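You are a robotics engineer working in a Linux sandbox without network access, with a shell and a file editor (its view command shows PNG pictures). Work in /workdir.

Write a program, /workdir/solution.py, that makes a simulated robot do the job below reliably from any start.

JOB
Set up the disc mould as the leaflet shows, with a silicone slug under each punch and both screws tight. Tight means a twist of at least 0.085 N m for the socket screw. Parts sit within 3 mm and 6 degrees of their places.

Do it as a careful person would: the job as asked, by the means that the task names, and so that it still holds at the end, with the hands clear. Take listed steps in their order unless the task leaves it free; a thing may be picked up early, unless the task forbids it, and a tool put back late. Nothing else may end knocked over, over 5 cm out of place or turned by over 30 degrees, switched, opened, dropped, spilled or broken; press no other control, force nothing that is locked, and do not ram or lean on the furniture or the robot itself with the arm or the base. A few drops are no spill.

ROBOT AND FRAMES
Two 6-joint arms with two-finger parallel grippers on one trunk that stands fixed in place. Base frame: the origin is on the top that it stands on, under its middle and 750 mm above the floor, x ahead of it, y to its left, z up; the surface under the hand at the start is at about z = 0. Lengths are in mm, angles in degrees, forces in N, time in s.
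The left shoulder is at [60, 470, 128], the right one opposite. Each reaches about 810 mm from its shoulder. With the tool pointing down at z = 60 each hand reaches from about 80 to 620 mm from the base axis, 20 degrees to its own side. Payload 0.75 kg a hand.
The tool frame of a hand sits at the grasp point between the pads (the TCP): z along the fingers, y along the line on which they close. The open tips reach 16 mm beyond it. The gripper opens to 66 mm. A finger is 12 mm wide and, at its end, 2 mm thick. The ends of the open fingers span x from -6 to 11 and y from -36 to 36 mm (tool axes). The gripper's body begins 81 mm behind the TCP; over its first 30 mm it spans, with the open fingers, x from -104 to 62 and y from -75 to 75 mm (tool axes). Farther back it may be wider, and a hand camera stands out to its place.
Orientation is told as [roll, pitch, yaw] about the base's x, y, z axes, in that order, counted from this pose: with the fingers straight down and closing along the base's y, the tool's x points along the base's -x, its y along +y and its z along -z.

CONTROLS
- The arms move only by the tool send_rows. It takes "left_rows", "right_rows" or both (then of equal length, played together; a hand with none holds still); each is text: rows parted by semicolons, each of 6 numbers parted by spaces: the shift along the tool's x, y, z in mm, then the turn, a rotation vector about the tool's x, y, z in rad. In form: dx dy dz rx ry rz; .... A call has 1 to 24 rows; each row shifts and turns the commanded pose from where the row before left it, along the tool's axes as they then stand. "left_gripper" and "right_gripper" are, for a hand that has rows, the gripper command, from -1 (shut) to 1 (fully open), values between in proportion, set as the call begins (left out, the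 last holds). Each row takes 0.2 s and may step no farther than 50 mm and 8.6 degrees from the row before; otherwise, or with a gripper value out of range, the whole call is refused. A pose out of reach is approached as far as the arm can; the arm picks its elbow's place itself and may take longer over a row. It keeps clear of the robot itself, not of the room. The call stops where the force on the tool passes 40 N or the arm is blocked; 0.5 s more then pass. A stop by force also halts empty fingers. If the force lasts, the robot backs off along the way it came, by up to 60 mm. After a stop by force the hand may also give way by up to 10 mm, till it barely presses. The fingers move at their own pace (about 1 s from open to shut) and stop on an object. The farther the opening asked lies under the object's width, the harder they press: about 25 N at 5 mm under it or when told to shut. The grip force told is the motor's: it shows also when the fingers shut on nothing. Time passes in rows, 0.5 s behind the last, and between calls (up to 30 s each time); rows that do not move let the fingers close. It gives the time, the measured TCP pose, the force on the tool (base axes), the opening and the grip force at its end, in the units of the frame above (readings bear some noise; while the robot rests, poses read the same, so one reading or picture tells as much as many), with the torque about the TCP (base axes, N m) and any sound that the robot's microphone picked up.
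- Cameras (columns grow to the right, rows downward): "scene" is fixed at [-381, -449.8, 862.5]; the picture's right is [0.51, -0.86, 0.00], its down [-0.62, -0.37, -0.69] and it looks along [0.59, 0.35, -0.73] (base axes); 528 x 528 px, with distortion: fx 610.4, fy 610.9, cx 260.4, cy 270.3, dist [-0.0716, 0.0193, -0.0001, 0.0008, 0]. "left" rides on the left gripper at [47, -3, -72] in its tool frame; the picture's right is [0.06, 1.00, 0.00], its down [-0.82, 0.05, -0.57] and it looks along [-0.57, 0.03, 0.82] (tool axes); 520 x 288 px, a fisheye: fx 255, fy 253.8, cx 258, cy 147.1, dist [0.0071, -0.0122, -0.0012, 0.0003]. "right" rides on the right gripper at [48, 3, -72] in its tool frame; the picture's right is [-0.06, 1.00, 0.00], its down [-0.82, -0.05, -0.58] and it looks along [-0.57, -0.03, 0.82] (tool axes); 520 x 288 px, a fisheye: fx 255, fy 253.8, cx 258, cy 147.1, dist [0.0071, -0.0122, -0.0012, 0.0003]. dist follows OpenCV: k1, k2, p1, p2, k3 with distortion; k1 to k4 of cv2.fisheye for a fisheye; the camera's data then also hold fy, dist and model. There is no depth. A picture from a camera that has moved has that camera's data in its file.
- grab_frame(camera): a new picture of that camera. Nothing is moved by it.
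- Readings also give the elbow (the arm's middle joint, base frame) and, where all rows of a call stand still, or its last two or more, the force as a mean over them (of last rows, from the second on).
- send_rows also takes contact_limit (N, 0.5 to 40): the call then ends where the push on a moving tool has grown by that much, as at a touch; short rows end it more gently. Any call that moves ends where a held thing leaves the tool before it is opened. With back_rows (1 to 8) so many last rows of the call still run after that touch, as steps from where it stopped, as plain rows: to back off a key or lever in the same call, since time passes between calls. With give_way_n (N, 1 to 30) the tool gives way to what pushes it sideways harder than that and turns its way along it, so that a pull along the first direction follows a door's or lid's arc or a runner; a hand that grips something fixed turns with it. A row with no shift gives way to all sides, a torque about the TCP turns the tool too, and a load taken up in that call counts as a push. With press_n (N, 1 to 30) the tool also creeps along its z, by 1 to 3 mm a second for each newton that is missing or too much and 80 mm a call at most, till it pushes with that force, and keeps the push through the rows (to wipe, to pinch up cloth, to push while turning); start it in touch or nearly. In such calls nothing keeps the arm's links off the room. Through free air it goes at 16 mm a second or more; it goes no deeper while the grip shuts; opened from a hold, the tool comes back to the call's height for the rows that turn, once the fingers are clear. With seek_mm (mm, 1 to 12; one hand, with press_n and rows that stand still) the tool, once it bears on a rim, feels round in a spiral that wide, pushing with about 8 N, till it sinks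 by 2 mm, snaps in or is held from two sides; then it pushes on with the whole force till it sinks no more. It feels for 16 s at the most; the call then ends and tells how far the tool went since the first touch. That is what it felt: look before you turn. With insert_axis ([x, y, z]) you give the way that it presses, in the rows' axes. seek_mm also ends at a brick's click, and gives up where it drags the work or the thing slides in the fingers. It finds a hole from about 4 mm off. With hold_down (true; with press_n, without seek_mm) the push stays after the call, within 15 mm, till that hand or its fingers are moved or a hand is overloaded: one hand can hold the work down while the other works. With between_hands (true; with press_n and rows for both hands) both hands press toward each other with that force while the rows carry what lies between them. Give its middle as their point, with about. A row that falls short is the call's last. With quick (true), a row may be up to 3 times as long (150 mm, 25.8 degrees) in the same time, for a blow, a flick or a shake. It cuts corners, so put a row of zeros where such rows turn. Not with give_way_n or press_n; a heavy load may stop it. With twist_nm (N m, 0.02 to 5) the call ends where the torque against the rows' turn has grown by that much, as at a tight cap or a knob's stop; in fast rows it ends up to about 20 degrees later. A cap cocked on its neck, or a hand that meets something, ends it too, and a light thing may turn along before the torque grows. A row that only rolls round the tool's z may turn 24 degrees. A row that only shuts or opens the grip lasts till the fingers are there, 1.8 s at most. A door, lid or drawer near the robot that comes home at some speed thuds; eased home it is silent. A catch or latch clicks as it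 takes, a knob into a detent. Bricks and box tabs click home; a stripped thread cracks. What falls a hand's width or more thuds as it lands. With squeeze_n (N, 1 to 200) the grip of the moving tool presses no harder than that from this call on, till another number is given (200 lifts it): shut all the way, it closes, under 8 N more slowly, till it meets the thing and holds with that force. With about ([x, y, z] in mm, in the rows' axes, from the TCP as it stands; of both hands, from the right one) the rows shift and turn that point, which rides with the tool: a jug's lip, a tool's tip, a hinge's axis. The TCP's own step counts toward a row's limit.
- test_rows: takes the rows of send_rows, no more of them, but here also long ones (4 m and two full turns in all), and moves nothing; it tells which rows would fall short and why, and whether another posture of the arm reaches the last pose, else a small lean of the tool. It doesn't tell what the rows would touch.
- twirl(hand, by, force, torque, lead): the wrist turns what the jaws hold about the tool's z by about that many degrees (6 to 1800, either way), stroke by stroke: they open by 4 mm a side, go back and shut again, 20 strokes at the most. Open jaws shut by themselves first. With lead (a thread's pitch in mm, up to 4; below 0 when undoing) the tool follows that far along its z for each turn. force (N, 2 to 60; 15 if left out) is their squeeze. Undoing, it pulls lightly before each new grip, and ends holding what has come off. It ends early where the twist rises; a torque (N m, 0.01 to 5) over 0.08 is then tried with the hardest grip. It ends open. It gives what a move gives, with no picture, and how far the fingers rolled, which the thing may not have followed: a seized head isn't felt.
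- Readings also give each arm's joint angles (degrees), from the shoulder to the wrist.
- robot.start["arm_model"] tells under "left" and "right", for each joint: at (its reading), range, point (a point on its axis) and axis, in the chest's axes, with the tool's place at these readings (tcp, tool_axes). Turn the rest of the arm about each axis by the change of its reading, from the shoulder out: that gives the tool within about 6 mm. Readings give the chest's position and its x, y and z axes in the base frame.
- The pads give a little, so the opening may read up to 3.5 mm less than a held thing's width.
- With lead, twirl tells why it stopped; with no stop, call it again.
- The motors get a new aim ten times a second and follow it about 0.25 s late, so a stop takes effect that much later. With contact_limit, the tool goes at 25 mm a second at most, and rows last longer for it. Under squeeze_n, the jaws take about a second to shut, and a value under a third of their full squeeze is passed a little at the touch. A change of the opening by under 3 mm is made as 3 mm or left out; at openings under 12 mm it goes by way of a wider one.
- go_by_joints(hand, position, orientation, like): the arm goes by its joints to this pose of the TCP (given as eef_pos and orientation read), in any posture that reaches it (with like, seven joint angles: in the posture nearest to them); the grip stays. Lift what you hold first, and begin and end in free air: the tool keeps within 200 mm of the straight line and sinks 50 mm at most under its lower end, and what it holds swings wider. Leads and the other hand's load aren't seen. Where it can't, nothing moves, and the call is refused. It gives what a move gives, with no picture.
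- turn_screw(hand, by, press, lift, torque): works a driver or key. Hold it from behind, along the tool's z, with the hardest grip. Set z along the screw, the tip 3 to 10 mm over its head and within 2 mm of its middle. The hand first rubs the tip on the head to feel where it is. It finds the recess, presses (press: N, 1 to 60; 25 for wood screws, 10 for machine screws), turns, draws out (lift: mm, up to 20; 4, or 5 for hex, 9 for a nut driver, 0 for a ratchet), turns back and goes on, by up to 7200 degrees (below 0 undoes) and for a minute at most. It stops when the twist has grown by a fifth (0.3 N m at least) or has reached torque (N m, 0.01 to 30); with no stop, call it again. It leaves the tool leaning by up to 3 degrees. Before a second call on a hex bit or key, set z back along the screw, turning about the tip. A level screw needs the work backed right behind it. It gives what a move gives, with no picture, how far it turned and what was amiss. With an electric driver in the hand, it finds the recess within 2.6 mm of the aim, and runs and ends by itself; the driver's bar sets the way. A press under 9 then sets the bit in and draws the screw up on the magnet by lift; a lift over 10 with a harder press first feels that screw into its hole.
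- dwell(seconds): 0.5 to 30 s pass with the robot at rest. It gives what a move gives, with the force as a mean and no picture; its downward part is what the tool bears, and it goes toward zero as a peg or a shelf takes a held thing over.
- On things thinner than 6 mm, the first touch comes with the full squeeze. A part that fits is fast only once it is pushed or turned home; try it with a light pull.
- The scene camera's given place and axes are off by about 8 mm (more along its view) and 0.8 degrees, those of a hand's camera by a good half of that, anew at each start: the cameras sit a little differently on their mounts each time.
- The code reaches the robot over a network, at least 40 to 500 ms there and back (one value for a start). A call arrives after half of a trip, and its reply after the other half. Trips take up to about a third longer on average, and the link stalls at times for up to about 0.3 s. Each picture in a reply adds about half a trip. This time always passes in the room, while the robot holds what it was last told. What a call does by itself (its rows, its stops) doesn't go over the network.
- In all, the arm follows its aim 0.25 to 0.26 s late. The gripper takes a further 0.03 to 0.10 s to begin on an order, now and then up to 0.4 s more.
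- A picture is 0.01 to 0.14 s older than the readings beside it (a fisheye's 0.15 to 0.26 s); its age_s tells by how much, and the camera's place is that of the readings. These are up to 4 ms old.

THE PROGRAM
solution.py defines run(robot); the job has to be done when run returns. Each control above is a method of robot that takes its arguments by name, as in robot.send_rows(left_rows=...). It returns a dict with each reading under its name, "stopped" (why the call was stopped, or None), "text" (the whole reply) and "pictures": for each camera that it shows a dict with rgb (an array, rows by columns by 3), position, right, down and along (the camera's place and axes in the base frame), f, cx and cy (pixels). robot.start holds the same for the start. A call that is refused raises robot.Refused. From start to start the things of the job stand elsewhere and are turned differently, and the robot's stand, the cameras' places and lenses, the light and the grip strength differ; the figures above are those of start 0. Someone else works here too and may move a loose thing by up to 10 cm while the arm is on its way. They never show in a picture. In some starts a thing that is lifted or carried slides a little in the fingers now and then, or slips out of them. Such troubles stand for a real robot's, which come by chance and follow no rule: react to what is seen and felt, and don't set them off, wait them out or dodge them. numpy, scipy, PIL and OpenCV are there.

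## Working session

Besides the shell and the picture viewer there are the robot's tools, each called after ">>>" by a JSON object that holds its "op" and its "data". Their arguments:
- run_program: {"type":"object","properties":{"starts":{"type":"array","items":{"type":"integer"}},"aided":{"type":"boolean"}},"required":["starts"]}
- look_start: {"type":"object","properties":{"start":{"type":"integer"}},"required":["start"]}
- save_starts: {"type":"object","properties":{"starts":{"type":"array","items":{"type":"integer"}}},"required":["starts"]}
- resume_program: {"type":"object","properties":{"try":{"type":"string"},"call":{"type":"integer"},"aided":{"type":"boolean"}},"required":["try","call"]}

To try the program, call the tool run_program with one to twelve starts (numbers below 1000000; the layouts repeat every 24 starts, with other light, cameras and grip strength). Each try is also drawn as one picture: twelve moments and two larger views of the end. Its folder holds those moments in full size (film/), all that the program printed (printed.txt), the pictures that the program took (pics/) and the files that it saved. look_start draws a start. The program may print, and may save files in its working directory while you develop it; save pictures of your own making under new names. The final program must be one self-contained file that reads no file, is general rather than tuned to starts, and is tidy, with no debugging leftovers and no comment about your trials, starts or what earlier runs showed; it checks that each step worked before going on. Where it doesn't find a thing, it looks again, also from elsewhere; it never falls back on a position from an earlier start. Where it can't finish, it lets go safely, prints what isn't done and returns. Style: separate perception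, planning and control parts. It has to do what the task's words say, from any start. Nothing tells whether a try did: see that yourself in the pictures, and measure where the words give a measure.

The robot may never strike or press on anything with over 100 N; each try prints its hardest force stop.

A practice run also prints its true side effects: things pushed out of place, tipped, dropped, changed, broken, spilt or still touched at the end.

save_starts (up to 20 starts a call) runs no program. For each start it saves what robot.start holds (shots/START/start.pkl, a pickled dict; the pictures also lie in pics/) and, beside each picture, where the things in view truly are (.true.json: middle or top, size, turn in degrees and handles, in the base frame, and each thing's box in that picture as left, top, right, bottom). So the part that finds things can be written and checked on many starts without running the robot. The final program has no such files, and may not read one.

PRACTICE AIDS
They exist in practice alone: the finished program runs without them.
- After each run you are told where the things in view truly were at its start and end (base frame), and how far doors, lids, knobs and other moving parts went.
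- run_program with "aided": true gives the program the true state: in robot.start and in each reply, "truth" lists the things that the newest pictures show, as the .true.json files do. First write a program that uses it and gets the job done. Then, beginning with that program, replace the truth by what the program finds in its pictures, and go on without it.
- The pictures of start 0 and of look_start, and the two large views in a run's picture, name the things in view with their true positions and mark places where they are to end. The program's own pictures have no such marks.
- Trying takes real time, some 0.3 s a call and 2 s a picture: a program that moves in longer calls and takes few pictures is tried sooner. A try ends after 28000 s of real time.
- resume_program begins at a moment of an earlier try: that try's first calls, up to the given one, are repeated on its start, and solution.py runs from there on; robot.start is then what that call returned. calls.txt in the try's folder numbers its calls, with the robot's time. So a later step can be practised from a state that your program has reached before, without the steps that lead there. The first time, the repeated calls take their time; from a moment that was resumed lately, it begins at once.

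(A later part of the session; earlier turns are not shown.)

```bash
cd /workdir; cat src/00_head.py src/70_job.py src/90_run.py src/30_kin.py src/32_plan.py
```

```text
"""Sets up the disc mould: inserts, retainer plate, screws, slugs, punches, pillars, press plate, thermometer.

Parts of the file:
  shapes      what the parts and the robot measure
  perception  shapes fitted to the pictures of the hand cameras, and the arms calibrated from them
  planning    kinematics, clearances, choice of grasps and paths
  control     moves, grips and insertions
  job         the leaflet's steps, each one checked

Lengths are in mm. Poses are 4 x 4 matrices; a_b is the pose of frame b in frame a.
"""
import copy
import itertools
from collections import Counter, defaultdict
from dataclasses import dataclass, field, replace

import cv2
import numpy as np
from numpy.linalg import inv, norm
from scipy.spatial.transform import Rotation

UP = np.array([0.0, 0.0, 1.0])
TOOL_DOWN = np.diag([-1.0, 1.0, -1.0])


class Trouble(Exception):
    """A step did not work."""


class Absent(Trouble):
    """A part is not where it was thought to be."""


class Askew(Trouble):
    """A part cannot be set in as it is held."""


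class NoSlug(Askew):
    """A punch has sunk too deep."""


class MouldMoved(Trouble):
    """The mould is not where it was seen before."""


def first_of(option):
    return option[0]


def pose(position=(0, 0, 0), rotation=None):
    matrix = np.eye(4)
    matrix[:3, 3] = position
    if rotation is not None:
        matrix[:3, :3] = rotation
    return matrix


def turn(rotvec):
    return cv2.Rodrigues(np.array(rotvec, float))[0]


def rotvec_of(rotation):
    return Rotation.from_matrix(rotation).as_rotvec()


def flat_pose(x, y, yaw=0.0, z=0.0):
    """An upright pose; yaw in degrees."""
    return pose((x, y, z), turn(UP * np.radians(yaw)))


def yaw_of(matrix):
    return np.degrees(np.arctan2(matrix[1, 0], matrix[0, 0]))


def tilt_of(matrix):
    return np.degrees(np.arccos(np.clip(matrix[2, 2], -1, 1)))


def wrap(degrees, period=360.0):
    return (degrees + period / 2) % period - period / 2


def step_pose(step):
    """The pose of a shift and a rotation vector."""
    return pose(step[:3], turn(step[3:6]))


def step_of(matrix):
    return np.r_[matrix[:3, 3], rotvec_of(matrix[:3, :3])]


def pose_gap(a, b):
    """Shift and turn, in their parent's axes, that take pose b to pose a."""
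    return np.r_[a[:3, 3] - b[:3, 3], rotvec_of(a[:3, :3] @ b[:3, :3].T)]


def shifted(matrix, shift):
    return pose(shift) @ matrix


def carry(matrix, points):
    return np.asarray(points, float) @ matrix[:3, :3].T + matrix[:3, 3]


# ======================================================================================================
# The job
# ======================================================================================================

SEATS = ([Seat(INSERT, place, 28.0, 10.0) for place in POCKETS[::-1]]
         + [Seat(RETAINER, PLATE_MIDDLE, 49.6, 28.0)]
         + [Seat(SCREW, place, 40.0, 26.0) for place in SCREW_HOLES]
         + [Seat(SLUG, place, 49.6, 30.3, fall=14.5) for place in POCKETS]
         + [Seat(PUNCH, place, 49.6, 41.2) for place in POCKETS]
         + [Seat(PILLAR, place, 40.0, 10.0) for place in PILLAR_HOLES]
         + [Seat(PRESS_PLATE, PLATE_MIDDLE, 89.3, 68.0)]
         + [Seat(THERMOMETER, THERMOMETER_HOLE, 28.0, 10.0)])


@dataclass(frozen=True)
class Step:
    action: str
    seat: Seat = None

    def __str__(self):
        if self.seat is None:
            return f"{self.action} the bench"
        return f"{self.action} the {self.seat.shape.name} at {self.seat.place}"


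def leaflet_steps():
    """The steps in the leaflet's order. Both screws are started before either is tightened."""
    steps, screws = [Step("survey")], [seat for seat in SEATS if seat.shape is SCREW]
    for seat in SEATS:
        steps += [Step("set in", seat)] + [Step("start", seat)] * (seat in screws)
        if seat is screws[-1]:
            steps += [Step("tighten", screw) for screw in screws[::-1]]
    return steps


class Job:
    """Works through the steps, and recovers from their troubles."""

    ATTEMPTS = 14

    def __init__(self, robot):
        self.bench = Bench(Calibration({side: Arm(side) for side in SIDES}))
        self.hands = Hands(robot, self.bench)
        self.scout, self.fitter = Scout(self.hands, robot.start), Fitter(self.hands)
        self.members = {}
        self.done = set()

    @property
    def open_steps(self):
        return [step for step in leaflet_steps() if step not in self.done]

    def set_in(self, seat):
        """Gets a part into its seat and sees that it is home. A part that was lost there is looked for first."""
        fitter, felt = self.fitter, False
        if not self.hands.carrier and not fitter.was_at_seat:
            self.fetch(seat)
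        if self.hands.carrier:
            felt = fitter.set_in(seat)
        home, cocked = (True, None) if felt and seat.shape is SCREW else self.scout.inspect(seat, felt)
        fitter.was_at_seat = home or cocked is not None
        if cocked:
            fitter.take(seat, [cocked], look=False)
        if not home:
            raise Trouble(f"the {seat.shape.name} is not home")
        if seat.shape is PRESS_PLATE:
            self.centre(seat)
        fitter.was_at_seat = False
        self.members[seat] = Thing(seat.shape, seat.at(seat.home))
        self.bench.mould.members.append(self.members[seat])

    def centre(self, seat):
        """The pillars have play in their holes, so the plate on them is measured, and shifted if it lies off its place."""
        for tolerance in (1.6, 1.9, 2.2, 2.5):
            lying = self.scout.measure(seat)
            if lying is None or norm(lying[:2, 3] - seat.place) < tolerance:
                return
            self.fitter.shift(seat, lying)
        raise Trouble(f"the {seat.shape.name} lies off its place")

    def fetch(self, seat):
        try:
            self.scout.provide(seat.shape, sum(other.shape is seat.shape and other not in self.members for other in SEATS))
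        except Absent:
            self.fitter.was_at_seat = True
            raise
        self.fitter.take(seat, self.bench.spares(seat.shape))

    def doubt(self, seat):
        """Takes back that a seat is filled, until a look shows it to be."""
        self.bench.mould.members.remove(self.members.pop(seat))
        self.done -= {step for step in self.done if step.seat is seat}
        self.fitter.was_at_seat = True
        self.bench.missed_at = self.bench.mould.place

    def do(self, step):
        if step.action == "survey":
            self.scout.survey()
        elif step.action == "set in":
            self.set_in(step.seat)
        elif step.action == "start":
            self.fitter.start_screw(self.members[step.seat])
        elif not self.fitter.tighten(self.members[step.seat]):
            print(f"Not confirmed: the screw at {step.seat.place} is down, but the fingers slip before its twist is felt.")
        self.done.add(step)

    def recover(self, step, trouble):
        self.hands.withdraw()
        if isinstance(trouble, MouldMoved):
            self.scout.search_mould()
        if isinstance(trouble, Askew) and self.hands.carrier:
            self.fitter.put_down(step.seat)
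        if isinstance(trouble, NoSlug):
            self.doubt(next(seat for seat in SEATS if seat.shape is SLUG and seat.place == step.seat.place))
        if isinstance(trouble, Absent) and step.action == "start":
            self.doubt(step.seat)

    def work(self):
        failures, trouble = Counter(), None
        while self.open_steps:
            step = self.open_steps[0]
            note('==', step, 'recover' if trouble else '')  #DEV
            checkpoint(self, step, trouble)  #DEV
            try:
                if trouble:
                    self.recover(step, trouble)
                else:
                    self.do(step)
                trouble = None
            except Trouble as error:
                note('TROUBLE', type(error).__name__, error)  #DEV
                trouble = error
                failures[step] += 1
                if failures[step] >= self.ATTEMPTS:
                    raise

    def stand_down(self):
        """Puts down what a hand still holds, and takes the hands clear."""
        for _ in range(3):
            try:
                self.hands.withdraw()
                if self.hands.carrier:
                    self.fitter.put_down(self.open_steps[0].seat)
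                self.hands.park()
                return
            except Trouble as trouble:
                print(f"While taking the hands clear: {trouble}.")
        if self.hands.carrier and self.hands.carrier is self.hands.at_work:
            Probe(self.hands.carrier).sink(0)
            self.fitter.let_go()


def run(robot):
    job = Job(robot)
    try:
        job.work()
    except Trouble as trouble:
        print(f"Stopped: {trouble}.")
    try:
        job.stand_down()
    except Trouble as trouble:
        print(f"The hands are not clear: {trouble}.")
    print("Not done: " + "; ".join(map(str, job.open_steps)) + "." if job.open_steps else "The mould is set up.")


# ======================================================================================================
# Planning: kinematics
# ======================================================================================================

SIDES = ("left", "right")
WAIST, SHOULDER, ELBOW, FOREARM, PITCH, ROLL = np.eye(6)


class Arm:
    """Kinematics of one arm. Joints, in degrees: waist, shoulder, elbow, forearm roll, wrist pitch, wrist roll."""

    UPPER = np.array([59.55, 0.0, 300.0])
    FOREARM = 300.0
    HAND = 199.7
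    LOW = np.array([-170.0, -100.0, 22.0, -100.0, 12.0, -171.0])
    HIGH = np.array([170.0, 66.0, 165.0, 100.0, 122.0, 171.0])

    def __init__(self, side):
        self.sign = 1 if side == "right" else -1
        self.shoulder = np.array([60.0, -470.0 * self.sign, 128.0])

    def chain(self, joints):
        """The joints' axes, a point on each, and the tool's pose."""
        s = self.sign
        local_axes = ((0, 0, s), (0, 1, 0), (0, 1, 0), (s, 0, 0), (0, 1, 0), (s, 0, 0))
        links = ((0, 0, 0), self.UPPER, (self.FOREARM, 0, 0), (0, 0, 0), (0, 0, 0), (self.HAND, 0, 0))
        rotation, point, axes, points = np.eye(3), self.shoulder, [], []
        for angle, axis, link in zip(np.radians(joints - np.array([0, 0, 90, 0, 0, 0])), local_axes, links):
            axes.append(rotation @ axis)
            points.append(point)
            rotation = rotation @ turn(np.multiply(axis, angle))
            point = point + rotation @ link
        return np.array(axes), np.array(points), pose(point, rotation @ turn((0, np.pi / 2, 0)))

    def tool(self, joints):
        return self.chain(joints)[2]

    def jacobian(self, joints, point=None):
        """Shift of a point on the tool and turn of the tool, per degree of each joint."""
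        axes, points, tool = self.chain(joints)
        point = tool[:3, 3] if point is None else point
        return np.radians(np.vstack([np.cross(axes, point - points).T, axes.T]))

    def joints(self, tool):
        """Joints for a tool pose, with the elbow up and the wrist bent down; stretched where out of reach."""
        wrist = tool[:3, 3] - self.HAND * tool[:3, 2] - self.shoulder
        azimuth = np.arctan2(wrist[1], wrist[0])
        upper, span = norm(self.UPPER), norm(wrist)
        at_shoulder = np.arccos(np.clip((upper ** 2 + span ** 2 - self.FOREARM ** 2) / (2 * upper * span), -1, 1))
        at_elbow = np.arccos(np.clip((upper ** 2 + self.FOREARM ** 2 - span ** 2) / (2 * upper * self.FOREARM), -1, 1))
        crank = np.arctan2(self.UPPER[0], self.UPPER[2])
        shoulder = np.pi / 2 - np.arcsin(wrist[2] / span) - at_shoulder - crank
        elbow = np.pi - at_elbow + crank
        forearm = turn(UP * azimuth) @ turn((0, shoulder + elbow - np.pi / 2, 0))
        m = forearm.T @ tool[:3, :3] @ turn((0, -np.pi / 2, 0))
        wrist_joints = (self.sign * np.arctan2(m[1, 0], -m[2, 0]), np.arccos(np.clip(m[0, 0], -1, 1)),
                        self.sign * np.arctan2(m[0, 1], m[0, 2]))
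        return np.degrees(np.r_[self.sign * azimuth, shoulder, elbow, wrist_joints])

    def margin(self, joints):
        """Degrees to the nearest joint limit."""
        return min((joints - self.LOW).min(), (self.HIGH - joints).min())

    def overhang(self, joints):
        """How far the top of the upper arm leans out behind the shoulder, away from the bench's middle."""
        return -self.UPPER[2] * np.sin(np.radians(joints[1])) * np.sin(np.radians(joints[0]))

    def between(self, start, end, pace=38.0):
        """Joints on the way from start to end, near enough to each other for one row each, slower at both ends."""
        samples = [self.tool(start + (end - start) * share) for share in np.linspace(0, 1, 5)]
        gaps = np.array([pose_gap(a, b) for a, b in zip(samples, samples[1:])])
        count = int(4 * max(norm(gaps[:, :3], axis=1).max(), 290 * norm(gaps[:, 3:], axis=1).max()) / pace) + 1
        shares = np.r_[0.4, np.arange(1, count), count - 0.4, count] / count
        return [start + (end - start) * share for share in shares]


def tool_at(place, heading, lean=0.0):
    """The tool's pose with its camera facing this way, and its fingers leaning forward; in degrees."""
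    return pose(place, turn(UP * np.radians(heading)) @ turn((0, -np.radians(lean), 0)) @ TOOL_DOWN)


def steering(slopes, shift, yaw=None):
    """The turns of waist, shoulder and one wrist joint that make a small shift; with the roll, also a small yaw."""
    axes, roll = ([0, 1, 2], []) if yaw is None else ([0, 1, 2, 5], [5])
    joints = max(([0, 1, wrist, *roll] for wrist in (3, 4)), key=lambda set_: abs(np.linalg.det(slopes[np.ix_(axes, set_)])))
    turns = np.zeros(6)
    turns[joints] = np.linalg.solve(slopes[np.ix_(axes, joints)], np.r_[shift, 0, 0, yaw or 0][axes])
    return turns


# ======================================================================================================
# Planning: clearances and paths
# ======================================================================================================

# Balls (x, y, z, radius) that cover the gripper, in the tool's frame; a finger's y counts from the half opening.
FINGER_BALLS = np.array([(0.5, 1, 14.5, 1.8), (6.5, 1, 14.5, 1.8), (-1, 2.5, 8, 3), (7, 2.5, 8, 3), (-3, 4.5, 0, 4.5),
                         (7, 4.5, 0, 4.5), (-5, 7, -10, 7), (8, 7, -10, 7), (-9, 11, -25, 11), (8, 11, -25, 11),
                         (-12, 13, -45, 16), (12, 13, -45, 16), (0, 13, -62, 20)], float)
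BODY_BALLS = np.array([(0, y, -85, 26) for y in (-62, -31, 0, 31, 62)]
                      + [(x, y, z, 30) for x, z in ((-95, -117), (-68, -122)) for y in (-10, 10)]
                      + [(-35, 0, -115, 32), (48, 0, -82, 19), (0, 0, -120, 40), (0, 0, -160, 40), (0, 0, -200, 42)], float)
LINK_RADIUS = 38.0
MOST_OVERHANG = {"left": 150.0, "right": 48.0}


class Space:
    """The room that one hand has among obstacles, with its fingers so far open and perhaps a thing in them."""

    def __init__(self, side, obstacles, opening, held=None):
        self.side, self.arm = side, Arm(side)
        self.obstacles = [*obstacles, *MAST, ARM_FEET[side]]
        fingers = FINGER_BALLS + (0, opening / 2, 0, 0)
        self.balls = np.vstack([fingers, fingers * (1, -1, 1, 1), BODY_BALLS])
        if held is not None:
            skin = carry(held.pose, held.shape.skin())
            self.balls = np.vstack([self.balls, np.c_[skin, np.full(len(skin), 4.0)]])

    def clearance(self, postures):
        """For each posture, the least gap to anything. Past a joint limit it is below zero."""
        centres, limits = [], []
        for joints in postures:
            _, points, tool = self.arm.chain(joints)
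            forearm = points[2] + np.linspace(0, 0.85, 6)[:, None] * (points[4] - points[2])
            centres.append(np.vstack([carry(tool, self.balls[:, :3]), forearm]))
            limits.append(min(5 * self.arm.margin(joints), MOST_OVERHANG[self.side] - self.arm.overhang(joints)))
        centres, radii = np.array(centres), np.r_[self.balls[:, 3], np.full(6, LINK_RADIUS)]
        gaps = centres[..., 2] + np.where(radii > 10, 0, 6)
        flat = centres.reshape(-1, 3)
        for thing in self.obstacles:
            gaps = np.minimum(gaps, thing.shape.distance(carry(inv(thing.pose), flat)).reshape(gaps.shape))
        limits = np.array(limits)
        return np.minimum((gaps - radii).min(1), np.where(limits < 0, limits, np.inf))

    def postures(self, tools):
        """Joints for tool poses, and their clearances; out of reach they are far below zero."""
        postures = [self.arm.joints(tool) for tool in tools]
        reached = [norm(pose_gap(self.arm.tool(joints), tool)[:3]) < 0.5 for joints, tool in zip(postures, tools)]
        return np.array(postures), np.where(reached, self.clearance(postures), -100.0)

    def passable(self, start, end, slack):
        """Whether the way keeps its distance; near its ends, as much as these ends have will do."""
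        count = int(np.abs((end - start) / (3, 3, 3, 8, 6, 10)).max()) + 3
        gaps = self.clearance(np.linspace(start, end, count))
        steps = np.arange(count)
        return np.all(gaps >= np.minimum(slack, np.minimum(gaps[0] + 2 * steps, gaps[-1] + 2 * steps[::-1]) - 1.5))

    def stations(self, start, end):
        """Postures that a path from start to end may go by, the shortest detours first."""
        over = [self.arm.joints(shifted(self.arm.tool(joints), shift + UP * rise))
                for joints in (start, (start + end) / 2, end) for rise in (35, 80, 130)
                for shift in [0 * UP, *ring(0, 0, 0, 0.8 * rise, 6)[0]]]
        high = [np.array([waist, shoulder, elbow, 0, pitch, roll])
                for waist in (start[0], (start[0] + end[0]) / 2, end[0], 40, 65)
                for shoulder, elbow, pitch in ((-8, 100, 105), (-8, 85, 110), (5, 85, 100))
                for roll in (start[5], (start[5] + end[5]) / 2, end[5])]
        options = np.array(over + high)
        options = options[self.clearance(options) > 20]
        return sorted(options, key=lambda via: effort(start, via) + effort(via, end))

    def path(self, start, end):
        """Stations in joint space after the start."""
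        for slack in (20.0, 8.0):
            if self.passable(start, end, slack):
                return [end]
            stations = self.stations(start, end)
            outward, inward = [], []
            for via in stations:
                leaves, arrives = self.passable(start, via, slack), self.passable(via, end, slack)
                if leaves and arrives:
                    return [via, end]
                outward += [via] * bool(leaves)
                inward += [via] * bool(arrives)
            for first, second in sorted(itertools.product(outward[:12], inward[:12]), key=lambda pair: effort(*pair)):
                if self.passable(first, second, slack):
                    return [first, second, end]
        raise Trouble(f"the {self.side} arm finds no free way")


def effort(start, end):
    return norm((end - start) * (1, 1, 1, 0.4, 0.5, 0.15))
```

```bash
cd /workdir; cat src/34_grasp.py
```

```text
# ======================================================================================================
# Planning: grasps, strokes and views
# ======================================================================================================

@dataclass(frozen=True)
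class Handling:
    """How a kind of part is taken. A lean is the fingers' angle against the part's axis, in degrees."""
    side: str              # the hand that is tried first
    grip: float            # how high over the part's foot the pads hold it
    depth: float           # how far the fingertips reach past that
    leans: tuple           # the least and the greatest lean with which it can be set in
    best_lean: float = 0.0
    slack: float = 8.0     # how much wider than the part the fingers open to let go


HANDLING = {
    INSERT: Handling("left", 29.0, 5.0, (-24, 24)),
    RETAINER: Handling("left", 7.5, 4.0, (-24, 24)),
    PRESS_PLATE: Handling("left", 7.5, 4.0, (-24, 24)),
    SCREW: Handling("right", 22.5, 4.0, (-48, 32), slack=16.0),
    SLUG: Handling("right", 8.5, 2.0, (-8, 8)),
    PUNCH: Handling("right", 20.0, 5.0, (-24, 32), best_lean=8.0),
    PILLAR: Handling("right", 58.0, 5.0, (-48, 32)),
    THERMOMETER: Handling("right", 41.0, 6.0, (-48, 32), best_lean=16.0),
}
WIDEST_OPENING, OPENING_ROOMS = 66.0, (18.0, 9.0)
HOVER, LIFT = 26.0, 42.0
MOST_LEAN = 52.5
SCREW_HOME, SCREW_PITCH, SCREW_GRIP, TURNING_OPENING = 20.0, 1.0, 22.8, 20.0


@dataclass(frozen=True)
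class Seat:
    """A part's place in the bolster's frame, with the heights of its foot at the hole's rim and at home."""
    shape: object
    place: tuple
    rim: float
    home: float
    fall: float = 0.0   # how far above home the fingers have to let go

    def at(self, height):
        return flat_pose(*self.place, 0, height)

    def opens_in(self, member):
        """Whether the hole's rim lies in the top of this member of the mould."""
        rim = carry(inv(member.pose), [(*self.place, self.rim)])
        return abs(rim[0, 2] - member.shape.height) < 1 and member.shape.distance(rim)[0] < 1


def sides_for(shape):
    return sorted(SIDES, key=lambda side: side != HANDLING[shape].side)


def depth_of(shape, lean):
    return max(HANDLING[shape].depth, 4.0 * (abs(lean) > 20))


def grip_on(shape, lean):
    """The tool's pose on a part, in the part's frame, and the part's width between the fingers."""
    height = HANDLING[shape].grip if abs(lean) < 60 else np.mean(max(shape.steps)[1:])
    if isinstance(shape, Block):
        width = shape.width
    else:
        width = 2 * max(radius for radius, low, high in shape.steps if low <= height <= high)
    return tool_at(UP * height, 0, lean) @ pose(UP * depth_of(shape, lean) - PINCH), width


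def lean_of(tool_part):
    return np.degrees(np.arctan2(-tool_part[0, 2], -tool_part[2, 2]))


def overhang(shape, tool_part):
    """How far a part reaches up between the fingers."""
    return PINCH[2] - carry(tool_part, shape.skin())[:, 2].min()


def lies(tilt):
    return 45 < tilt < 135


def spins_of(shape, tilt=0.0):
    """The turns about its own axis at which a part that rests at this tilt can be gripped."""
    if isinstance(shape, Block):
        return 0, 180
    return [half + aside for half in (0, 180) for aside in (0, -12, 12, -24, 24)] if lies(tilt) else range(0, 360, 15)


def tilts_of(shape):
    """The tilts at which a part can be put down, the most upright first."""
    return shape.rests if shape in RACKED else (0, *shape.rests)


@dataclass(frozen=True)
class Grasp:
    part: Thing
    side: str
    lean: float
    spin: float
    opening: float

    def frame(self, part_pose):
        """The part's pose, turned about its axis so that the fingers close along its y."""
        return part_pose @ flat_pose(0, 0, self.spin)

    def tool(self, part_pose):
        """The tool's pose, raised where the fingertips would meet the bench."""
        tool = self.frame(part_pose) @ grip_on(self.part.shape, self.lean)[0]
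        lowest = carry(tool, np.vstack(Fingers(self.opening).both([Fingers.TIP_NEAR, Fingers.TIP_FAR])))[:, 2].min()
        return shifted(tool, UP * max(min(part_pose[2, 3], 0) + 0.6 - lowest, 0))

    def shallowness(self, part_pose):
        """What it costs that the bench keeps the fingertips from closing around the part's middle."""
        nominal = self.frame(part_pose) @ grip_on(self.part.shape, self.lean)[0]
        _, aside, lost = carry(inv(self.tool(part_pose)) @ nominal, PINCH) - PINCH
        return np.inf if lost > depth_of(self.part.shape, self.lean) - 0.5 else 4 * abs(aside) + lost ** 2

    def resembles(self, other):
        return (norm(self.part.place - other.part.place) < 10 and self.side == other.side
                and abs(self.lean - other.lean) < 10 and abs(wrap(self.spin - other.spin)) < 35)


def raised(tool, rises):
    return [shifted(tool, UP * rise) for rise in rises]


def drawn_back(tool, distance):
    return tool @ pose(-UP * distance)


def strain(space, tools):
    """How ill a tool pose, and the ones near it that follow, suit the arm; infinite where they will not do."""
    if 180 - tilt_of(tools[0]) > MOST_LEAN or space.arm.margin(space.arm.joints(tools[0])) < 0:
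        return np.inf
    postures, gaps = space.postures(tools)
    if gaps.min() < 0.5 or np.abs(postures - postures[0]).max() > 60:
        return np.inf
    _, _, elbow, forearm, pitch, roll = postures[0]
    return (20 / (gaps.min() + 1) + (forearm / 25) ** 2 + abs(roll) / 70 + (max(50 - elbow, 0) / 12) ** 2
            + (max(40 - pitch, 0) / 12) ** 2 + 4 / (1 + min(space.arm.margin(joints) for joints in postures)))


def plan_seating(bench, side, seat, tool_part, width, short=0.0):
    """The strain and the spin of the easiest way to hold a part, which has this pose in the hand, into its seat.

    The part may stay short of its full depth by so much.
    """
    handling = HANDLING[seat.shape]
    if not handling.leans[0] - 6 < lean_of(tool_part) < handling.leans[1] + 6:
        return np.inf, None
    space = Space(side, bench.things(), min(width + handling.slack, WIDEST_OPENING))
    depth, goal = seat.rim - seat.home - seat.fall, bench.mould.pose @ seat.at(seat.home + seat.fall)
    rises = short, depth + 8, depth + HOVER
    return min((strain(space, raised(goal @ flat_pose(0, 0, spin) @ inv(tool_part), rises)), spin)
               for spin in spins_of(seat.shape))


def free_spots(bench, arm, shape):
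    """Places on the bench that have room for a part and suit the arm, the best first."""
    spots = np.array([(x, y, 8.0) for x in range(40, 341, 20) for y in range(-360, 361, 20) if np.hypot(x, y) > 140])
    room = np.min([thing.shape.distance(carry(inv(thing.pose), spots))
                   for thing in (*bench.things(), *bench.keys, *MAST)], axis=0)
    costs = (3 * np.maximum(np.abs(norm((arm.shoulder - spots)[:, :2], axis=1) - 345) - 35, 0)
             + 0.1 * norm(spots - bench.mould.place, axis=1)
             - 3 * np.minimum(room, shape.height / 2 + 50 + 50 * isinstance(shape, Block)))
    return spots[np.argsort(costs)[:60:4]]


def rests_at(bench, side, held, spot, tilt):
    """The strains and the poses with which a held part can be put down at a spot, the easiest first."""
    obstacles, opening = bench.things() + bench.keys, min(held.width + HANDLING[held.shape].slack, WIDEST_OPENING)
    empty, loaded = Space(side, obstacles, opening), Space(side, obstacles, opening, held)
    options = []
    for yaw, spin in itertools.product(range(0, 360, 15), (0, 180) if lies(tilt) else [0]):
        rest = resting(held.shape, spot, yaw, tilt) @ flat_pose(0, 0, spin)
        cost = strain(empty, [rest @ inv(held.pose)])
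        if np.isfinite(cost):
            options.append((cost + strain(loaded, raised(rest @ inv(held.pose), (8, HOVER + 8))), rest))
    return sorted((option for option in options if np.isfinite(option[0])), key=first_of)


class Route:
    """Plans how a part gets to its seat: by one grasp if that will do, else by being put down better in between.

    The goal of a grasp is the seat (None), or the tilt at which the part is to be put down.
    """

    def __init__(self, bench, seat, failed=()):
        self.bench, self.seat, self.shape, self.failed = bench, seat, seat.shape, failed
        self.handling = HANDLING[seat.shape]
        self.goals = (None, *tilts_of(seat.shape))
        self.known_costs = {}

    def seating_costs(self, side):
        least, greatest = self.handling.leans
        for lean in range(least, greatest + 1, 8):
            part_tool, width = grip_on(self.shape, lean)
            yield (abs(lean - self.handling.best_lean) / 6
                   + plan_seating(self.bench, side, self.seat, inv(part_tool), width)[0]), lean

    def resting_costs(self, side, tilt):
        spots = free_spots(self.bench, Arm(side), self.shape)[:2]
        for lean in range(-176, 177, 8):
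            if abs(abs(lean) - tilt) < (MOST_LEAN - 4 if self.shape.rests else 41):
                part_tool, width = grip_on(self.shape, lean)
                held = Held(self.shape, inv(part_tool), width)
                costs = [cost for spot in spots for cost, _ in rests_at(self.bench, side, held, spot, tilt)]
                yield abs(abs(lean) - tilt) / 12 + min(costs, default=np.inf) / 2, lean

    def lean_costs(self, side, goal):
        """How ill the leans suit a goal, the best first."""
        if (side, goal) not in self.known_costs:
            self.known_costs[side, goal] = sorted(self.seating_costs(side) if goal is None
                                                  else self.resting_costs(side, goal))
        return self.known_costs[side, goal]

    def easiest_grasp(self, parts, side, goal, obstacles, room):
        best = (np.inf, None)
        for (cost, lean), part in itertools.product(self.lean_costs(side, goal), parts):
            if cost >= best[0]:
                break
            part_pose, (part_tool, width) = self.bench.pose_of(part), grip_on(self.shape, lean)
            opening, back = min(width + room, WIDEST_OPENING), overhang(self.shape, inv(part_tool)) + HOVER
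            space = Space(side, self.bench.things(without=part) + obstacles, opening)
            for spin in spins_of(self.shape, tilt_of(part_pose)):
                grasp = Grasp(part, side, lean, spin, opening)
                tool = grasp.tool(part_pose)
                way = raised(tool, (0, LIFT / 2, LIFT)) + [drawn_back(tool, 12), drawn_back(tool, back)]
                total = (cost + grasp.shallowness(part_pose) + 30 * sum(map(grasp.resembles, self.failed))
                         + strain(space, way))
                best = min(best, (total, grasp), key=first_of)
        return best

    def best_grasp(self, parts, goals, obstacles, room):
        """The strain and the grasp for the first of these goals that can be reached."""
        for goal, side in itertools.product(goals, sides_for(self.shape)):
            cost, grasp = self.easiest_grasp(parts, side, goal, obstacles, room)
            if grasp:
                return cost, grasp
        return np.inf, None

    def grasp(self, parts):
        """The best grasp on any of these parts. It has room around the fingers and keeps off the hex key, if it can."""
        for obstacles, room in itertools.product((self.bench.keys, []), OPENING_ROOMS):
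            _, grasp = self.best_grasp(parts, self.goals, obstacles, room)
            if grasp:
                return grasp
        raise Trouble(f"no grasp suits the {self.shape.name}")

    def rest(self, side, held):
        """A pose in which to put down the held part: as upright as may be, and so that the next grasp gets further."""
        for tilt in tilts_of(self.shape):
            further, any_rest = self.goals[:self.goals.index(tilt)], None
            for spot in free_spots(self.bench, Arm(side), self.shape):
                rests = rests_at(self.bench, side, held, spot, tilt)
                options = [(cost / 2 + self.best_grasp([Thing(self.shape, rest)], further, self.bench.keys,
                                                       OPENING_ROOMS[0])[0], rest)
                           for cost, rest in (rests if lies(tilt) or isinstance(self.shape, Block) else rests[:1])]
                cost, rest = min(options, key=first_of, default=(np.inf, None))
                if np.isfinite(cost):
                    return rest
                any_rest = rest if any_rest is None else any_rest
            if any_rest is not None:
                return any_rest
        raise Trouble(f"there is no place to put the {self.shape.name} down")


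def turning_pose(foot, heading):
    """The tool's pose with the fingertips around the head of a screw whose foot is here."""
    return tool_at(foot + UP * SCREW_GRIP, heading) @ pose(-PINCH)


def plan_strokes(obstacles, foot):
    """The arm, and the first and the last heading, of the longest clockwise stroke around a screw."""
    options = []
    for side in SIDES:
        space = Space(side, obstacles, TURNING_OPENING)
        reach = (foot - space.arm.shoulder)[:2]
        headings = np.degrees(np.arctan2(reach[1], reach[0])) + np.arange(-150.0, 151.0, 10.0)
        postures, low = space.postures([turning_pose(foot + 3 * UP, heading) for heading in headings])
        _, high = space.postures([turning_pose(foot + HOVER * UP, heading) for heading in headings])
        for free, run in itertools.groupby(range(len(headings)), lambda k: low[k] > 3.0 and high[k] > 8):
            run = list(run)
            if free and len(run) > 8:
                spare = max(1, (len(run) - 25) // 2)
                first, last = headings[run[-1 - spare]], headings[run[spare]]
                options.append((first - last - 8 * max(60 - postures[0][2], 0) - norm(reach) / 10, side, first, last))
    if not options:
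        raise Trouble("there is no room to turn the screw")
    return max(options)[1:]


PARK = np.array([35.0, -8.0, 100.0, 0.0, 112.0, 0.0])
NEAR_VIEW, FAR_VIEW = np.array([0, -8, 105, 0, 112, 0.0]), np.array([0, 6, 83, 0, 103, 0.0])
SURVEY = {"left": [NEAR_VIEW + WAIST * waist for waist in (35, 62, 87, 112)]
          + [FAR_VIEW + WAIST * waist for waist in (96, 81, 66, 51)],
          "right": [NEAR_VIEW + WAIST * waist for waist in (10, 35, 65, 95)]
          + [FAR_VIEW + WAIST * waist for waist in (90, 74, 58, 42)]}


def bearing_to(arm, place):
    return np.degrees(np.arctan2(place[1] - arm.shoulder[1], place[0] - arm.shoulder[0]))


def views_of(arm, place):
    """Yields, for one side after another, tool poses that show a place on the bench from near by."""
    for aside in (0, -55, 50, -110, 100, 25, -25):
        heading = bearing_to(arm, place) + aside * arm.sign
        ahead = flat_pose(0, 0, heading)[:3, 0]
        yield [tool_at(place * (1, 1, 0) - back * ahead + height * UP, heading, lean)
               for back, height, lean in ((45, 125, 0), (15, 125, -12), (75, 120, 16), (-15, 135, -24), (40, 175, 0))]


def views_over(arm, point):
    """Tool poses that show a point of the mould from close by: from above, and from both sides."""
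    return [tool_at(point + UP * 42, bearing_to(arm, point) + aside, lean) @ pose((0, shift, 0) - PINCH)
            for aside, lean, shift in ((0, -6, 0), (0, 0, 48), (0, 0, -48), (70, -4, 0))]
```

```bash
cd /workdir; cat src/50_hand.py src/52_insert.py; cat dev/devlib.py dev/e20.py
```

```text
# ======================================================================================================
# Control: one hand
# ======================================================================================================

def read_pose(reply, side):
    angles = Rotation.from_euler("xyz", reply[f"{side}_orientation"], degrees=True)
    return pose(reply[f"{side}_eef_pos"], angles.as_matrix() @ TOOL_DOWN)


def rows_between(commands):
    return [step_of(inv(a) @ b) for a, b in zip(commands, commands[1:])]


class Hand:
    """Takes a hand to true poses. Its commands lead the soft joints by their sag and their friction."""

    FRICTION = np.array([0.17, 0.7, 0.33, 0.2, 0.25, 0.2])
    ROWS_PER_CALL = 24

    def __init__(self, robot, side, calibration):
        self.robot, self.side, self.calibration = robot, side, calibration
        self.arm = calibration.arms[side]
        self.reply = robot.start
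        self.command = read_pose(self.reply, side)
        self.heading = np.zeros(6)
        self.held = None

    @property
    def joints(self):
        return self.arm.joints(read_pose(self.reply, self.side))

    @property
    def tool(self):
        return self.calibration.tool(self.side, self.joints)

    @property
    def opening(self):
        return self.reply[f"{self.side}_finger_gap"]

    @property
    def squeeze(self):
        return self.reply[f"{self.side}_gripper_force"]

    @property
    def force(self):
        return np.array(self.reply[f"{self.side}_ft_force"])

    def grips(self, width):
        """Whether the shut fingers are on a thing of this width."""
        return -3.8 < self.opening - width < 1.8

    def call(self, control, **arguments):
        """Calls a control of the robot. Returns why it was stopped, if it was."""
        try:
            self.reply = control(**arguments)
        except self.robot.Refused as refusal:
            raise Trouble(f"the {self.side} arm refused a move: {refusal}") from None
        if self.reply["stopped"]:
            self.command = read_pose(self.reply, self.side)
        return self.reply["stopped"]

    def send(self, rows, **options):
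        """Sends rows. Returns why they were stopped, if they were."""
        for first in range(0, len(rows), self.ROWS_PER_CALL):
            part = rows[first:first + self.ROWS_PER_CALL]
            text = "; ".join(" ".join(f"{value:.5f}" for value in row) for row in part)
            stopped = self.call(self.robot.send_rows, **{f"{self.side}_rows": text}, **options)
            if stopped:
                return stopped
            for row in part:
                self.command = self.command @ step_pose(row)
        return None

    def insist(self, stopped):
        if stopped:
            raise Trouble(f"the {self.side} arm was {stopped}")

    def set_opening(self, opening):
        self.send(np.zeros((1, 6)), **{f"{self.side}_gripper": float(np.clip(2 * opening / WIDEST_OPENING - 1, -1, 1))})

    def command_for(self, joints):
        _, points, _ = self.arm.chain(joints)
        reach = norm((points[4] - points[1])[:2]) / 450
        return self.arm.tool(joints + np.array([0, -0.9 * reach, -0.47, 0, -0.15, 0]) + self.FRICTION * self.heading)

    def rows_along(self, path):
        """Rows that take the joint readings along a path."""
        before, commands = self.joints, [self.command]
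        for joints in path:
            moves = np.abs(joints - before) > 0.04
            self.heading = np.where(moves, np.sign(joints - before), self.heading)
            before, start = np.where(moves, joints, before), commands[-1]
            step = step_of(inv(start) @ self.command_for(joints))
            count = int(max(norm(step[:3]) / 48, norm(step[3:]) / 0.147)) + 1
            commands += [start @ step_pose(step * (k + 1) / count) for k in range(count)]
        return rows_between(commands)

    def follow(self, path):
        """Follows a path of joint readings, and comes to rest."""
        self.insist(self.send([*self.rows_along(path), np.zeros(6)]))

    def relax(self):
        """Commands the arm to stay where it is, so that it presses on nothing."""
        self.heading[:] = 0
        self.insist(self.send(self.rows_along([self.joints])))

    def regain_step(self):
        """Relaxes the arm by a command that is not a step from the last one, since a sum of rows drifts."""
        self.heading[:] = 0
        command = self.command_for(self.joints)
        angles = Rotation.from_matrix(command[:3, :3] @ TOOL_DOWN).as_euler("xyz", degrees=True)
        try:
            self.insist(self.call(self.robot.go_by_joints, hand=self.side, position=command[:3, 3].tolist(),
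                                  orientation=angles.tolist(), like=self.reply[f"{self.side}_joint angles"]))
            self.command = command
        except Trouble:
            self.relax()

    def swing(self, *stations):
        """Goes through these joint readings in free air."""
        self.regain_step()
        stations = (self.joints,) + stations
        self.follow([joints for a, b in zip(stations, stations[1:]) for joints in self.arm.between(a, b)])

    def slide(self, target, pace=12.0):
        """Goes straight to a true pose, by so many mm a row."""
        start = self.tool
        step = step_of(inv(start) @ target)
        count = int(max(norm(step[:3]), 200 * norm(step[3:])) / pace) + 1
        self.follow([self.calibration.joints(self.side, start @ step_pose(step * (k + 1) / count)) for k in range(count)])

    def rise(self, height):
        self.slide(shifted(self.tool, UP * height), 8)

    def turn_joints(self, turns, **options):
        """Turns the joints' commands by these degrees, one row each. The other joints keep theirs, and stay stuck.

        Returns why it was stopped, if it was.
        """
        aim, commands = self.arm.joints(self.command), [self.command]
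        for change in turns:
            heading = np.where(np.abs(change) > 1e-6, np.sign(change), self.heading)
            aim = aim + change + 0.8 * self.FRICTION * (heading - self.heading)
            self.heading = heading
            commands.append(self.arm.tool(aim))
        return self.send(rows_between(commands), **options)

    def nudge(self, *turns):
        self.insist(self.turn_joints(turns))

    def slopes(self, point):
        """Shift of a point of the tool, and turn of the tool, per degree of each joint."""
        tool = self.tool
        return self.arm.jacobian(self.arm.joints(tool), carry(tool, point))

    def home_in(self, target):
        """Takes the point between the fingertips to a place near by. Returns what it still misses by.

        Nudges that do not arrive may have been cut short by the robot, and then the sum of rows is out of step.
        """
        for attempt in range(6):
            miss, slopes = target - carry(self.tool, PINCH), self.slopes(PINCH)
            turns = steering(slopes, miss)
            turns *= norm(slopes[:3] * turns, axis=0) > 0.7 + 0.1 * attempt
            if not turns.any():
                break
            self.nudge(np.clip(0.7 * turns, -0.8, 0.8))
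        else:
            self.regain_step()
        if self.heading.any():
            self.relax()
        return norm(target - carry(self.tool, PINCH))

    def look(self):
        data = self.robot.grab_frame(camera=self.side)["pictures"][self.side]
        picture = Picture(data, self.side, self.joints, self.opening)
        if self.side in self.calibration.mounts:
            picture.mask_fingers(self.calibration.mount(self.side))
        return picture


# ======================================================================================================
# Control: setting a held part into a hole, and turning a screw
# ======================================================================================================

class Probe:
    """Fine moves of a held part's foot, made with as few joints as will do.

    The force readings are too rough for light parts. A touch shows instead as a lag: the foot stays behind its
    command, and the soft arm presses with about 1.5 N for each millimetre of it. Sideways the wrist gives easily,
    so a chamfer guides the part.
    """

    TOUCH = 3.0
    ENTRY = 2.6
    MOST_FORCE = 10.0

    def __init__(self, hand):
        self.hand, self.held = hand, hand.held
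        self.free_lag = self.lag

    @property
    def pose(self):
        return self.hand.tool @ self.held.pose

    @property
    def height(self):
        return self.pose[2, 3]

    @property
    def lag(self):
        hand = self.hand
        return carry(hand.arm.tool(hand.joints) - hand.command, self.held.place)[2]

    @property
    def slopes(self):
        return self.hand.slopes(self.held.place)

    def bears(self, lag, firmness=1.0):
        """Whether the foot stays so far behind, or the force on it is more than friction accounts for."""
        return self.lag - self.free_lag > lag * firmness or self.hand.force[2] > self.MOST_FORCE * firmness

    def back_off(self, rise=5.0):
        """Lifts the foot clear, by the shoulder alone."""
        height = self.height + rise
        for _ in range(8):
            if self.height > height:
                break
            self.hand.nudge(SHOULDER * max(rise, 2.0) / self.slopes[2, 1])

    def centre(self, place):
        """Lifts the foot just off what it rests on, and steers it over a place."""
        self.back_off(1.0)
        for _ in range(2):
            if self.hand.home_in(carry(self.hand.tool, PINCH) + (place - self.pose[:3, 3]) * (1, 1, 0)) < 1.2:
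                break
        note('     centred', self.pose[:3, 3] - place)  #DEV

    def enter(self, goal):
        """Comes down by the shoulder while waist and wrist steer. Tells whether the foot went in at the goal pose."""
        flat = isinstance(self.held.shape, Block)
        self.free_lag, tolerance = np.inf, 0.6
        for _ in range(36):
            before, slopes, off = self.height, self.slopes, pose_gap(goal, self.pose)
            gap = -off[2]
            if gap < -self.ENTRY:
                return True
            if gap < 1.5 and not np.isfinite(self.free_lag):
                self.free_lag = self.lag
            if self.bears(self.TOUCH if gap < 1.5 else 2 * self.TOUCH):
                return False
            steer = steering(slopes, off[:3], off[5] if flat else None) * (1 - SHOULDER)
            miss = norm((slopes @ steer)[[0, 1, 5]] * (1, 1, 65 * flat))
            steers = miss > (0.4 if gap > 0.8 else 1.1)
            waits = gap < 4 and miss > tolerance and steers
            tolerance += 0.12 * waits
            down = 0 if waits else np.clip(gap - 2.5, 1.7, 3)
            self.hand.nudge(np.clip(0.6 * steer, -0.8, 0.8) * steers - SHOULDER * down / slopes[2, 1])
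            note('     gap %.1f miss %.1f down %.1f lag %.1f' % (gap, miss, down, self.lag - self.free_lag), (self.pose - goal)[:3, 3], self.hand.force[2])  #DEV
            if down and goal[2, 3] + 0.8 < self.height < before - 0.8:
                self.free_lag = self.lag
        return False

    def sink(self, height, firmness=1.0):
        """Goes straight down to a height, or until it bears on something."""
        for _ in range(40):
            if self.height < height or self.bears(self.TOUCH + 1, firmness):
                break
            self.hand.nudge(np.linalg.solve(self.slopes, np.r_[0, 0, -2.2, 0, 0, 0]))
        note('     sunk %.1f lag %.1f' % (self.height - height, self.lag - self.free_lag), self.hand.force[2])  #DEV

    def wiggle(self, radius, twist):
        """Leans round a circle by waist and wrist, and twists to and fro by some degrees."""
        slopes = self.slopes
        across, along = radius / norm(slopes[:2, 0]), radius / norm(slopes[:3, 4])
        offsets = [np.sin(angle / 4) * (WAIST * across * np.cos(angle) + PITCH * along * np.sin(angle)
                                        + ROLL * twist * np.sin(1.5 * angle)) for angle in np.linspace(0, 4 * np.pi, 17)]
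        self.hand.nudge(*np.diff(offsets, axis=0))

    def work_in(self, height):
        """Gets a part that binds in its hole down to a height, by rocking it under an ever firmer push."""
        for firmness in (1.5, 2.0, 2.5, 2.5, 2.5, 2.5, 2.5, 2.5):
            self.sink(height, firmness)
            if self.height < height:
                return
            self.wiggle(6.0, 6.0)


class Turner:
    """Turns a screw with the fingertips, stroke by stroke. The wrist alone moves, so that the arm keeps its height."""

    SLOW, QUICK = 8.0, 21.0   # degrees a row

    def __init__(self, hand, foot, first, last):
        self.hand, self.foot, self.first, self.span = hand, foot, first, first - last
        self.squeeze = 0.0

    @property
    def start(self):
        return turning_pose(self.foot, self.first)

    @property
    def advance(self):
        """How far one stroke takes a free screw down."""
        return SCREW_PITCH * self.span / 360

    def roll(self, degrees, pace, **options):
        """Rolls clockwise around the point between the fingertips. Returns why it was stopped, if it was."""
        arm, count = self.hand.arm, int(abs(degrees) / pace) + 1
        path = [self.hand.joints]
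        centre = carry(arm.tool(path[0]), PINCH)
        for _ in range(count):
            joints = path[-1] + ROLL * arm.sign * degrees / count
            point = carry(arm.tool(joints), PINCH)
            joints[3:5] += np.linalg.solve(arm.jacobian(joints, point)[:2, 3:5], (centre - point)[:2])
            path.append(joints)
        return self.hand.turn_joints([*np.diff(path, axis=0), np.zeros(6)], quick=pace > self.SLOW, **options)

    def stroke(self, pace, **options):
        """Grips the head, rolls, opens and rolls back. Tells whether the twist asked for has ended the roll."""
        hand = self.hand
        if norm(pose_gap(hand.tool, self.start)[:3]) > 4:
            hand.slide(self.start, 5)
        hand.regain_step()
        if hand.home_in(carry(self.start, PINCH)) > 1.8:
            hand.home_in(carry(self.start, PINCH))
        hand.set_opening(0)
        gripped, self.squeeze, before = hand.grips(2 * SCREW.radius), hand.squeeze, hand.joints[5]
        was = hand.opening, carry(hand.tool, PINCH) - carry(self.start, PINCH)  #DEV
        stopped = gripped and self.roll(self.span, pace, **options)
        note('  stroke', pace, options, *was, self.squeeze, hand.opening, carry(hand.tool, PINCH) - carry(self.start, PINCH), 'turned %.0f' % abs(hand.joints[5] - before), stopped and stopped[:90])  #DEV
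        if stopped:
            hand.relax()
        hand.set_opening(TURNING_OPENING)
        if not gripped:
            raise Absent("the fingers find no screw's head")
        hand.insist(self.roll((before - hand.joints[5]) * hand.arm.sign, self.QUICK))
        return "torque grew" in (stopped or "")

    def reaches(self, twist, strokes):
        """Whether the screw bears this twist, in N m, within so many strokes."""
        return any(self.stroke(self.SLOW, twist_nm=twist) for _ in range(strokes))


# ---- dev only ----
import pickle
np.set_printoptions(precision=2,suppress=True,linewidth=200)
LOG=[];TXT=[]
def note(*a): TXT.append('%4d '%(LOG[-1]['n'] if LOG else 0)+' '.join(str(x) for x in a))
class Spy:
    def __init__(s,robot): s._r=robot;s.start=robot.start;s.Refused=robot.Refused;s.last=robot.start;s.n=0;s.tag=''
    def __getattr__(s,name):
        f=getattr(s._r,name)
        def g(**k):
            r=f(**k);s.n+=1
            if name=='grab_frame': LOG.append(dict(kind='pic',n=s.n,tag=s.tag,h=k['camera'],r=s.last,pic=r['pictures'][k['camera']],truth=r.get('truth')))
            else:
                rr={a:b for a,b in r.items() if a!='pictures'};LOG.append(dict(kind=name,n=s.n,k=k,r=rr,tag=s.tag))
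                if name!='test_rows': s.last=rr
            return r
        return g
def dump(robot,**extra):
    pickle.dump(dict(log=LOG,start=robot.start,**extra),open('log.pkl','wb'));open('notes.txt','w').write('\n'.join(TXT)+'\n')
def tpose(t): return flat_pose(t['centre'][0],t['centre'][1],t['yaw'],t['foot_top_z'][0])
def nominal_mount(start,h):
    p=start['pictures'][h];return inv(read_pose(start,h))@pose(p['position'],Rotation.from_matrix(np.c_[p['right'],p['down'],p['along']]).as_matrix())
DEG=np.array([1,1,1,57.3,57.3,57.3])
NAMES={'cavity insert':INSERT,'retainer plate':RETAINER,'press plate':PRESS_PLATE,'brass punch':PUNCH,'silicone slug':SLUG,'socket screw':SCREW,'guide pillar':PILLAR,'stem thermometer':THERMOMETER,'mould bolster':BOLSTER}
def true_of(seat,bench):
    T=next((e['truth'] for e in LOG[::-1] if e['kind']=='pic'),None) or [];p=carry(bench.mould.pose,(*seat.place,0))
    return [(t['foot_top_z'],t['tilt'],t['yaw']) for t in T if NAMES.get(t['name']) is seat.shape and norm(t['centre'][:2]-p[:2])<17]
def _fixed():
    d={k:v for k,v in globals().items() if isinstance(v,(Round,Block))}
    d.update({'seat%d'%k:m for k,m in enumerate(SEATS)});return d
CLASSES=lambda:{k:v for k,v in globals().items() if isinstance(v,type) and v.__module__==__name__}
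def save_state(F,robot,name):
    ids={id(v):k for k,v in {**_fixed(),**CLASSES()}.items()};ids[id(robot)]='robot'
    class P(pickle.Pickler):
        def persistent_id(s,o): return ids.get(id(o))
    with open(name,'wb') as f:P(f).dump(F)
def load_state(robot,name):
    d={**_fixed(),**CLASSES(),'robot':robot}
    class U(pickle.Unpickler):
        def persistent_load(s,k): return d[k]
    return U(open(name,'rb')).load()
def true_play():
    T={t['name']:t for t in next((e['truth'] for e in LOG[::-1] if e['kind']=='pic'),None) or []}
    if 'mould bolster' in T and 'press plate' in T: return carry(inv(tpose(T['mould bolster'])),T['press plate']['centre'])[:2]+(12,0)
RESUME=None
def checkpoint(job,step,trouble):
    robot=job.hands.of['left'].robot;k=leaflet_steps().index(step);robot.tag='%d %s'%(k,step)
    if not trouble and k not in SAVED:
        SAVED.add(k);save_state(job,robot,'state%d.pkl'%k);open('steps.txt','a').write('%d %s call %d\n'%(k,step,robot.n))
        if k==1: note('cal',[job.bench.calibration.errors[h][:8] for h in SIDES]);note([(t.shape.name[:4],t.place[:2].round().tolist()) for t in job.bench.things()])
        if k%4==1: finish(job,robot)
    if trouble: print(k,str(trouble)[:44])
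SAVED=set()
def finish(job,robot): dump(robot,cal=(job.bench.calibration.errors,job.bench.calibration.mounts),B=job.bench.mould and job.bench.mould.pose)
def run(robot):
    import traceback
    robot=Spy(robot);job=Job(robot)
    try:
        if RESUME:
            job=load_state(robot,'/workdir/runs/%s/state%d.pkl'%RESUME)
        prepare(job,robot)
        try: job.work()
        except Trouble as e: note('END',e);print('END',robot.tag,str(e)[:60])
        job.stand_down();print('open',len(job.open_steps))
    except Exception: note(traceback.format_exc());print('CRASH',robot.tag)
    finally: finish(job,robot)
def prepare(job,robot): pass
```

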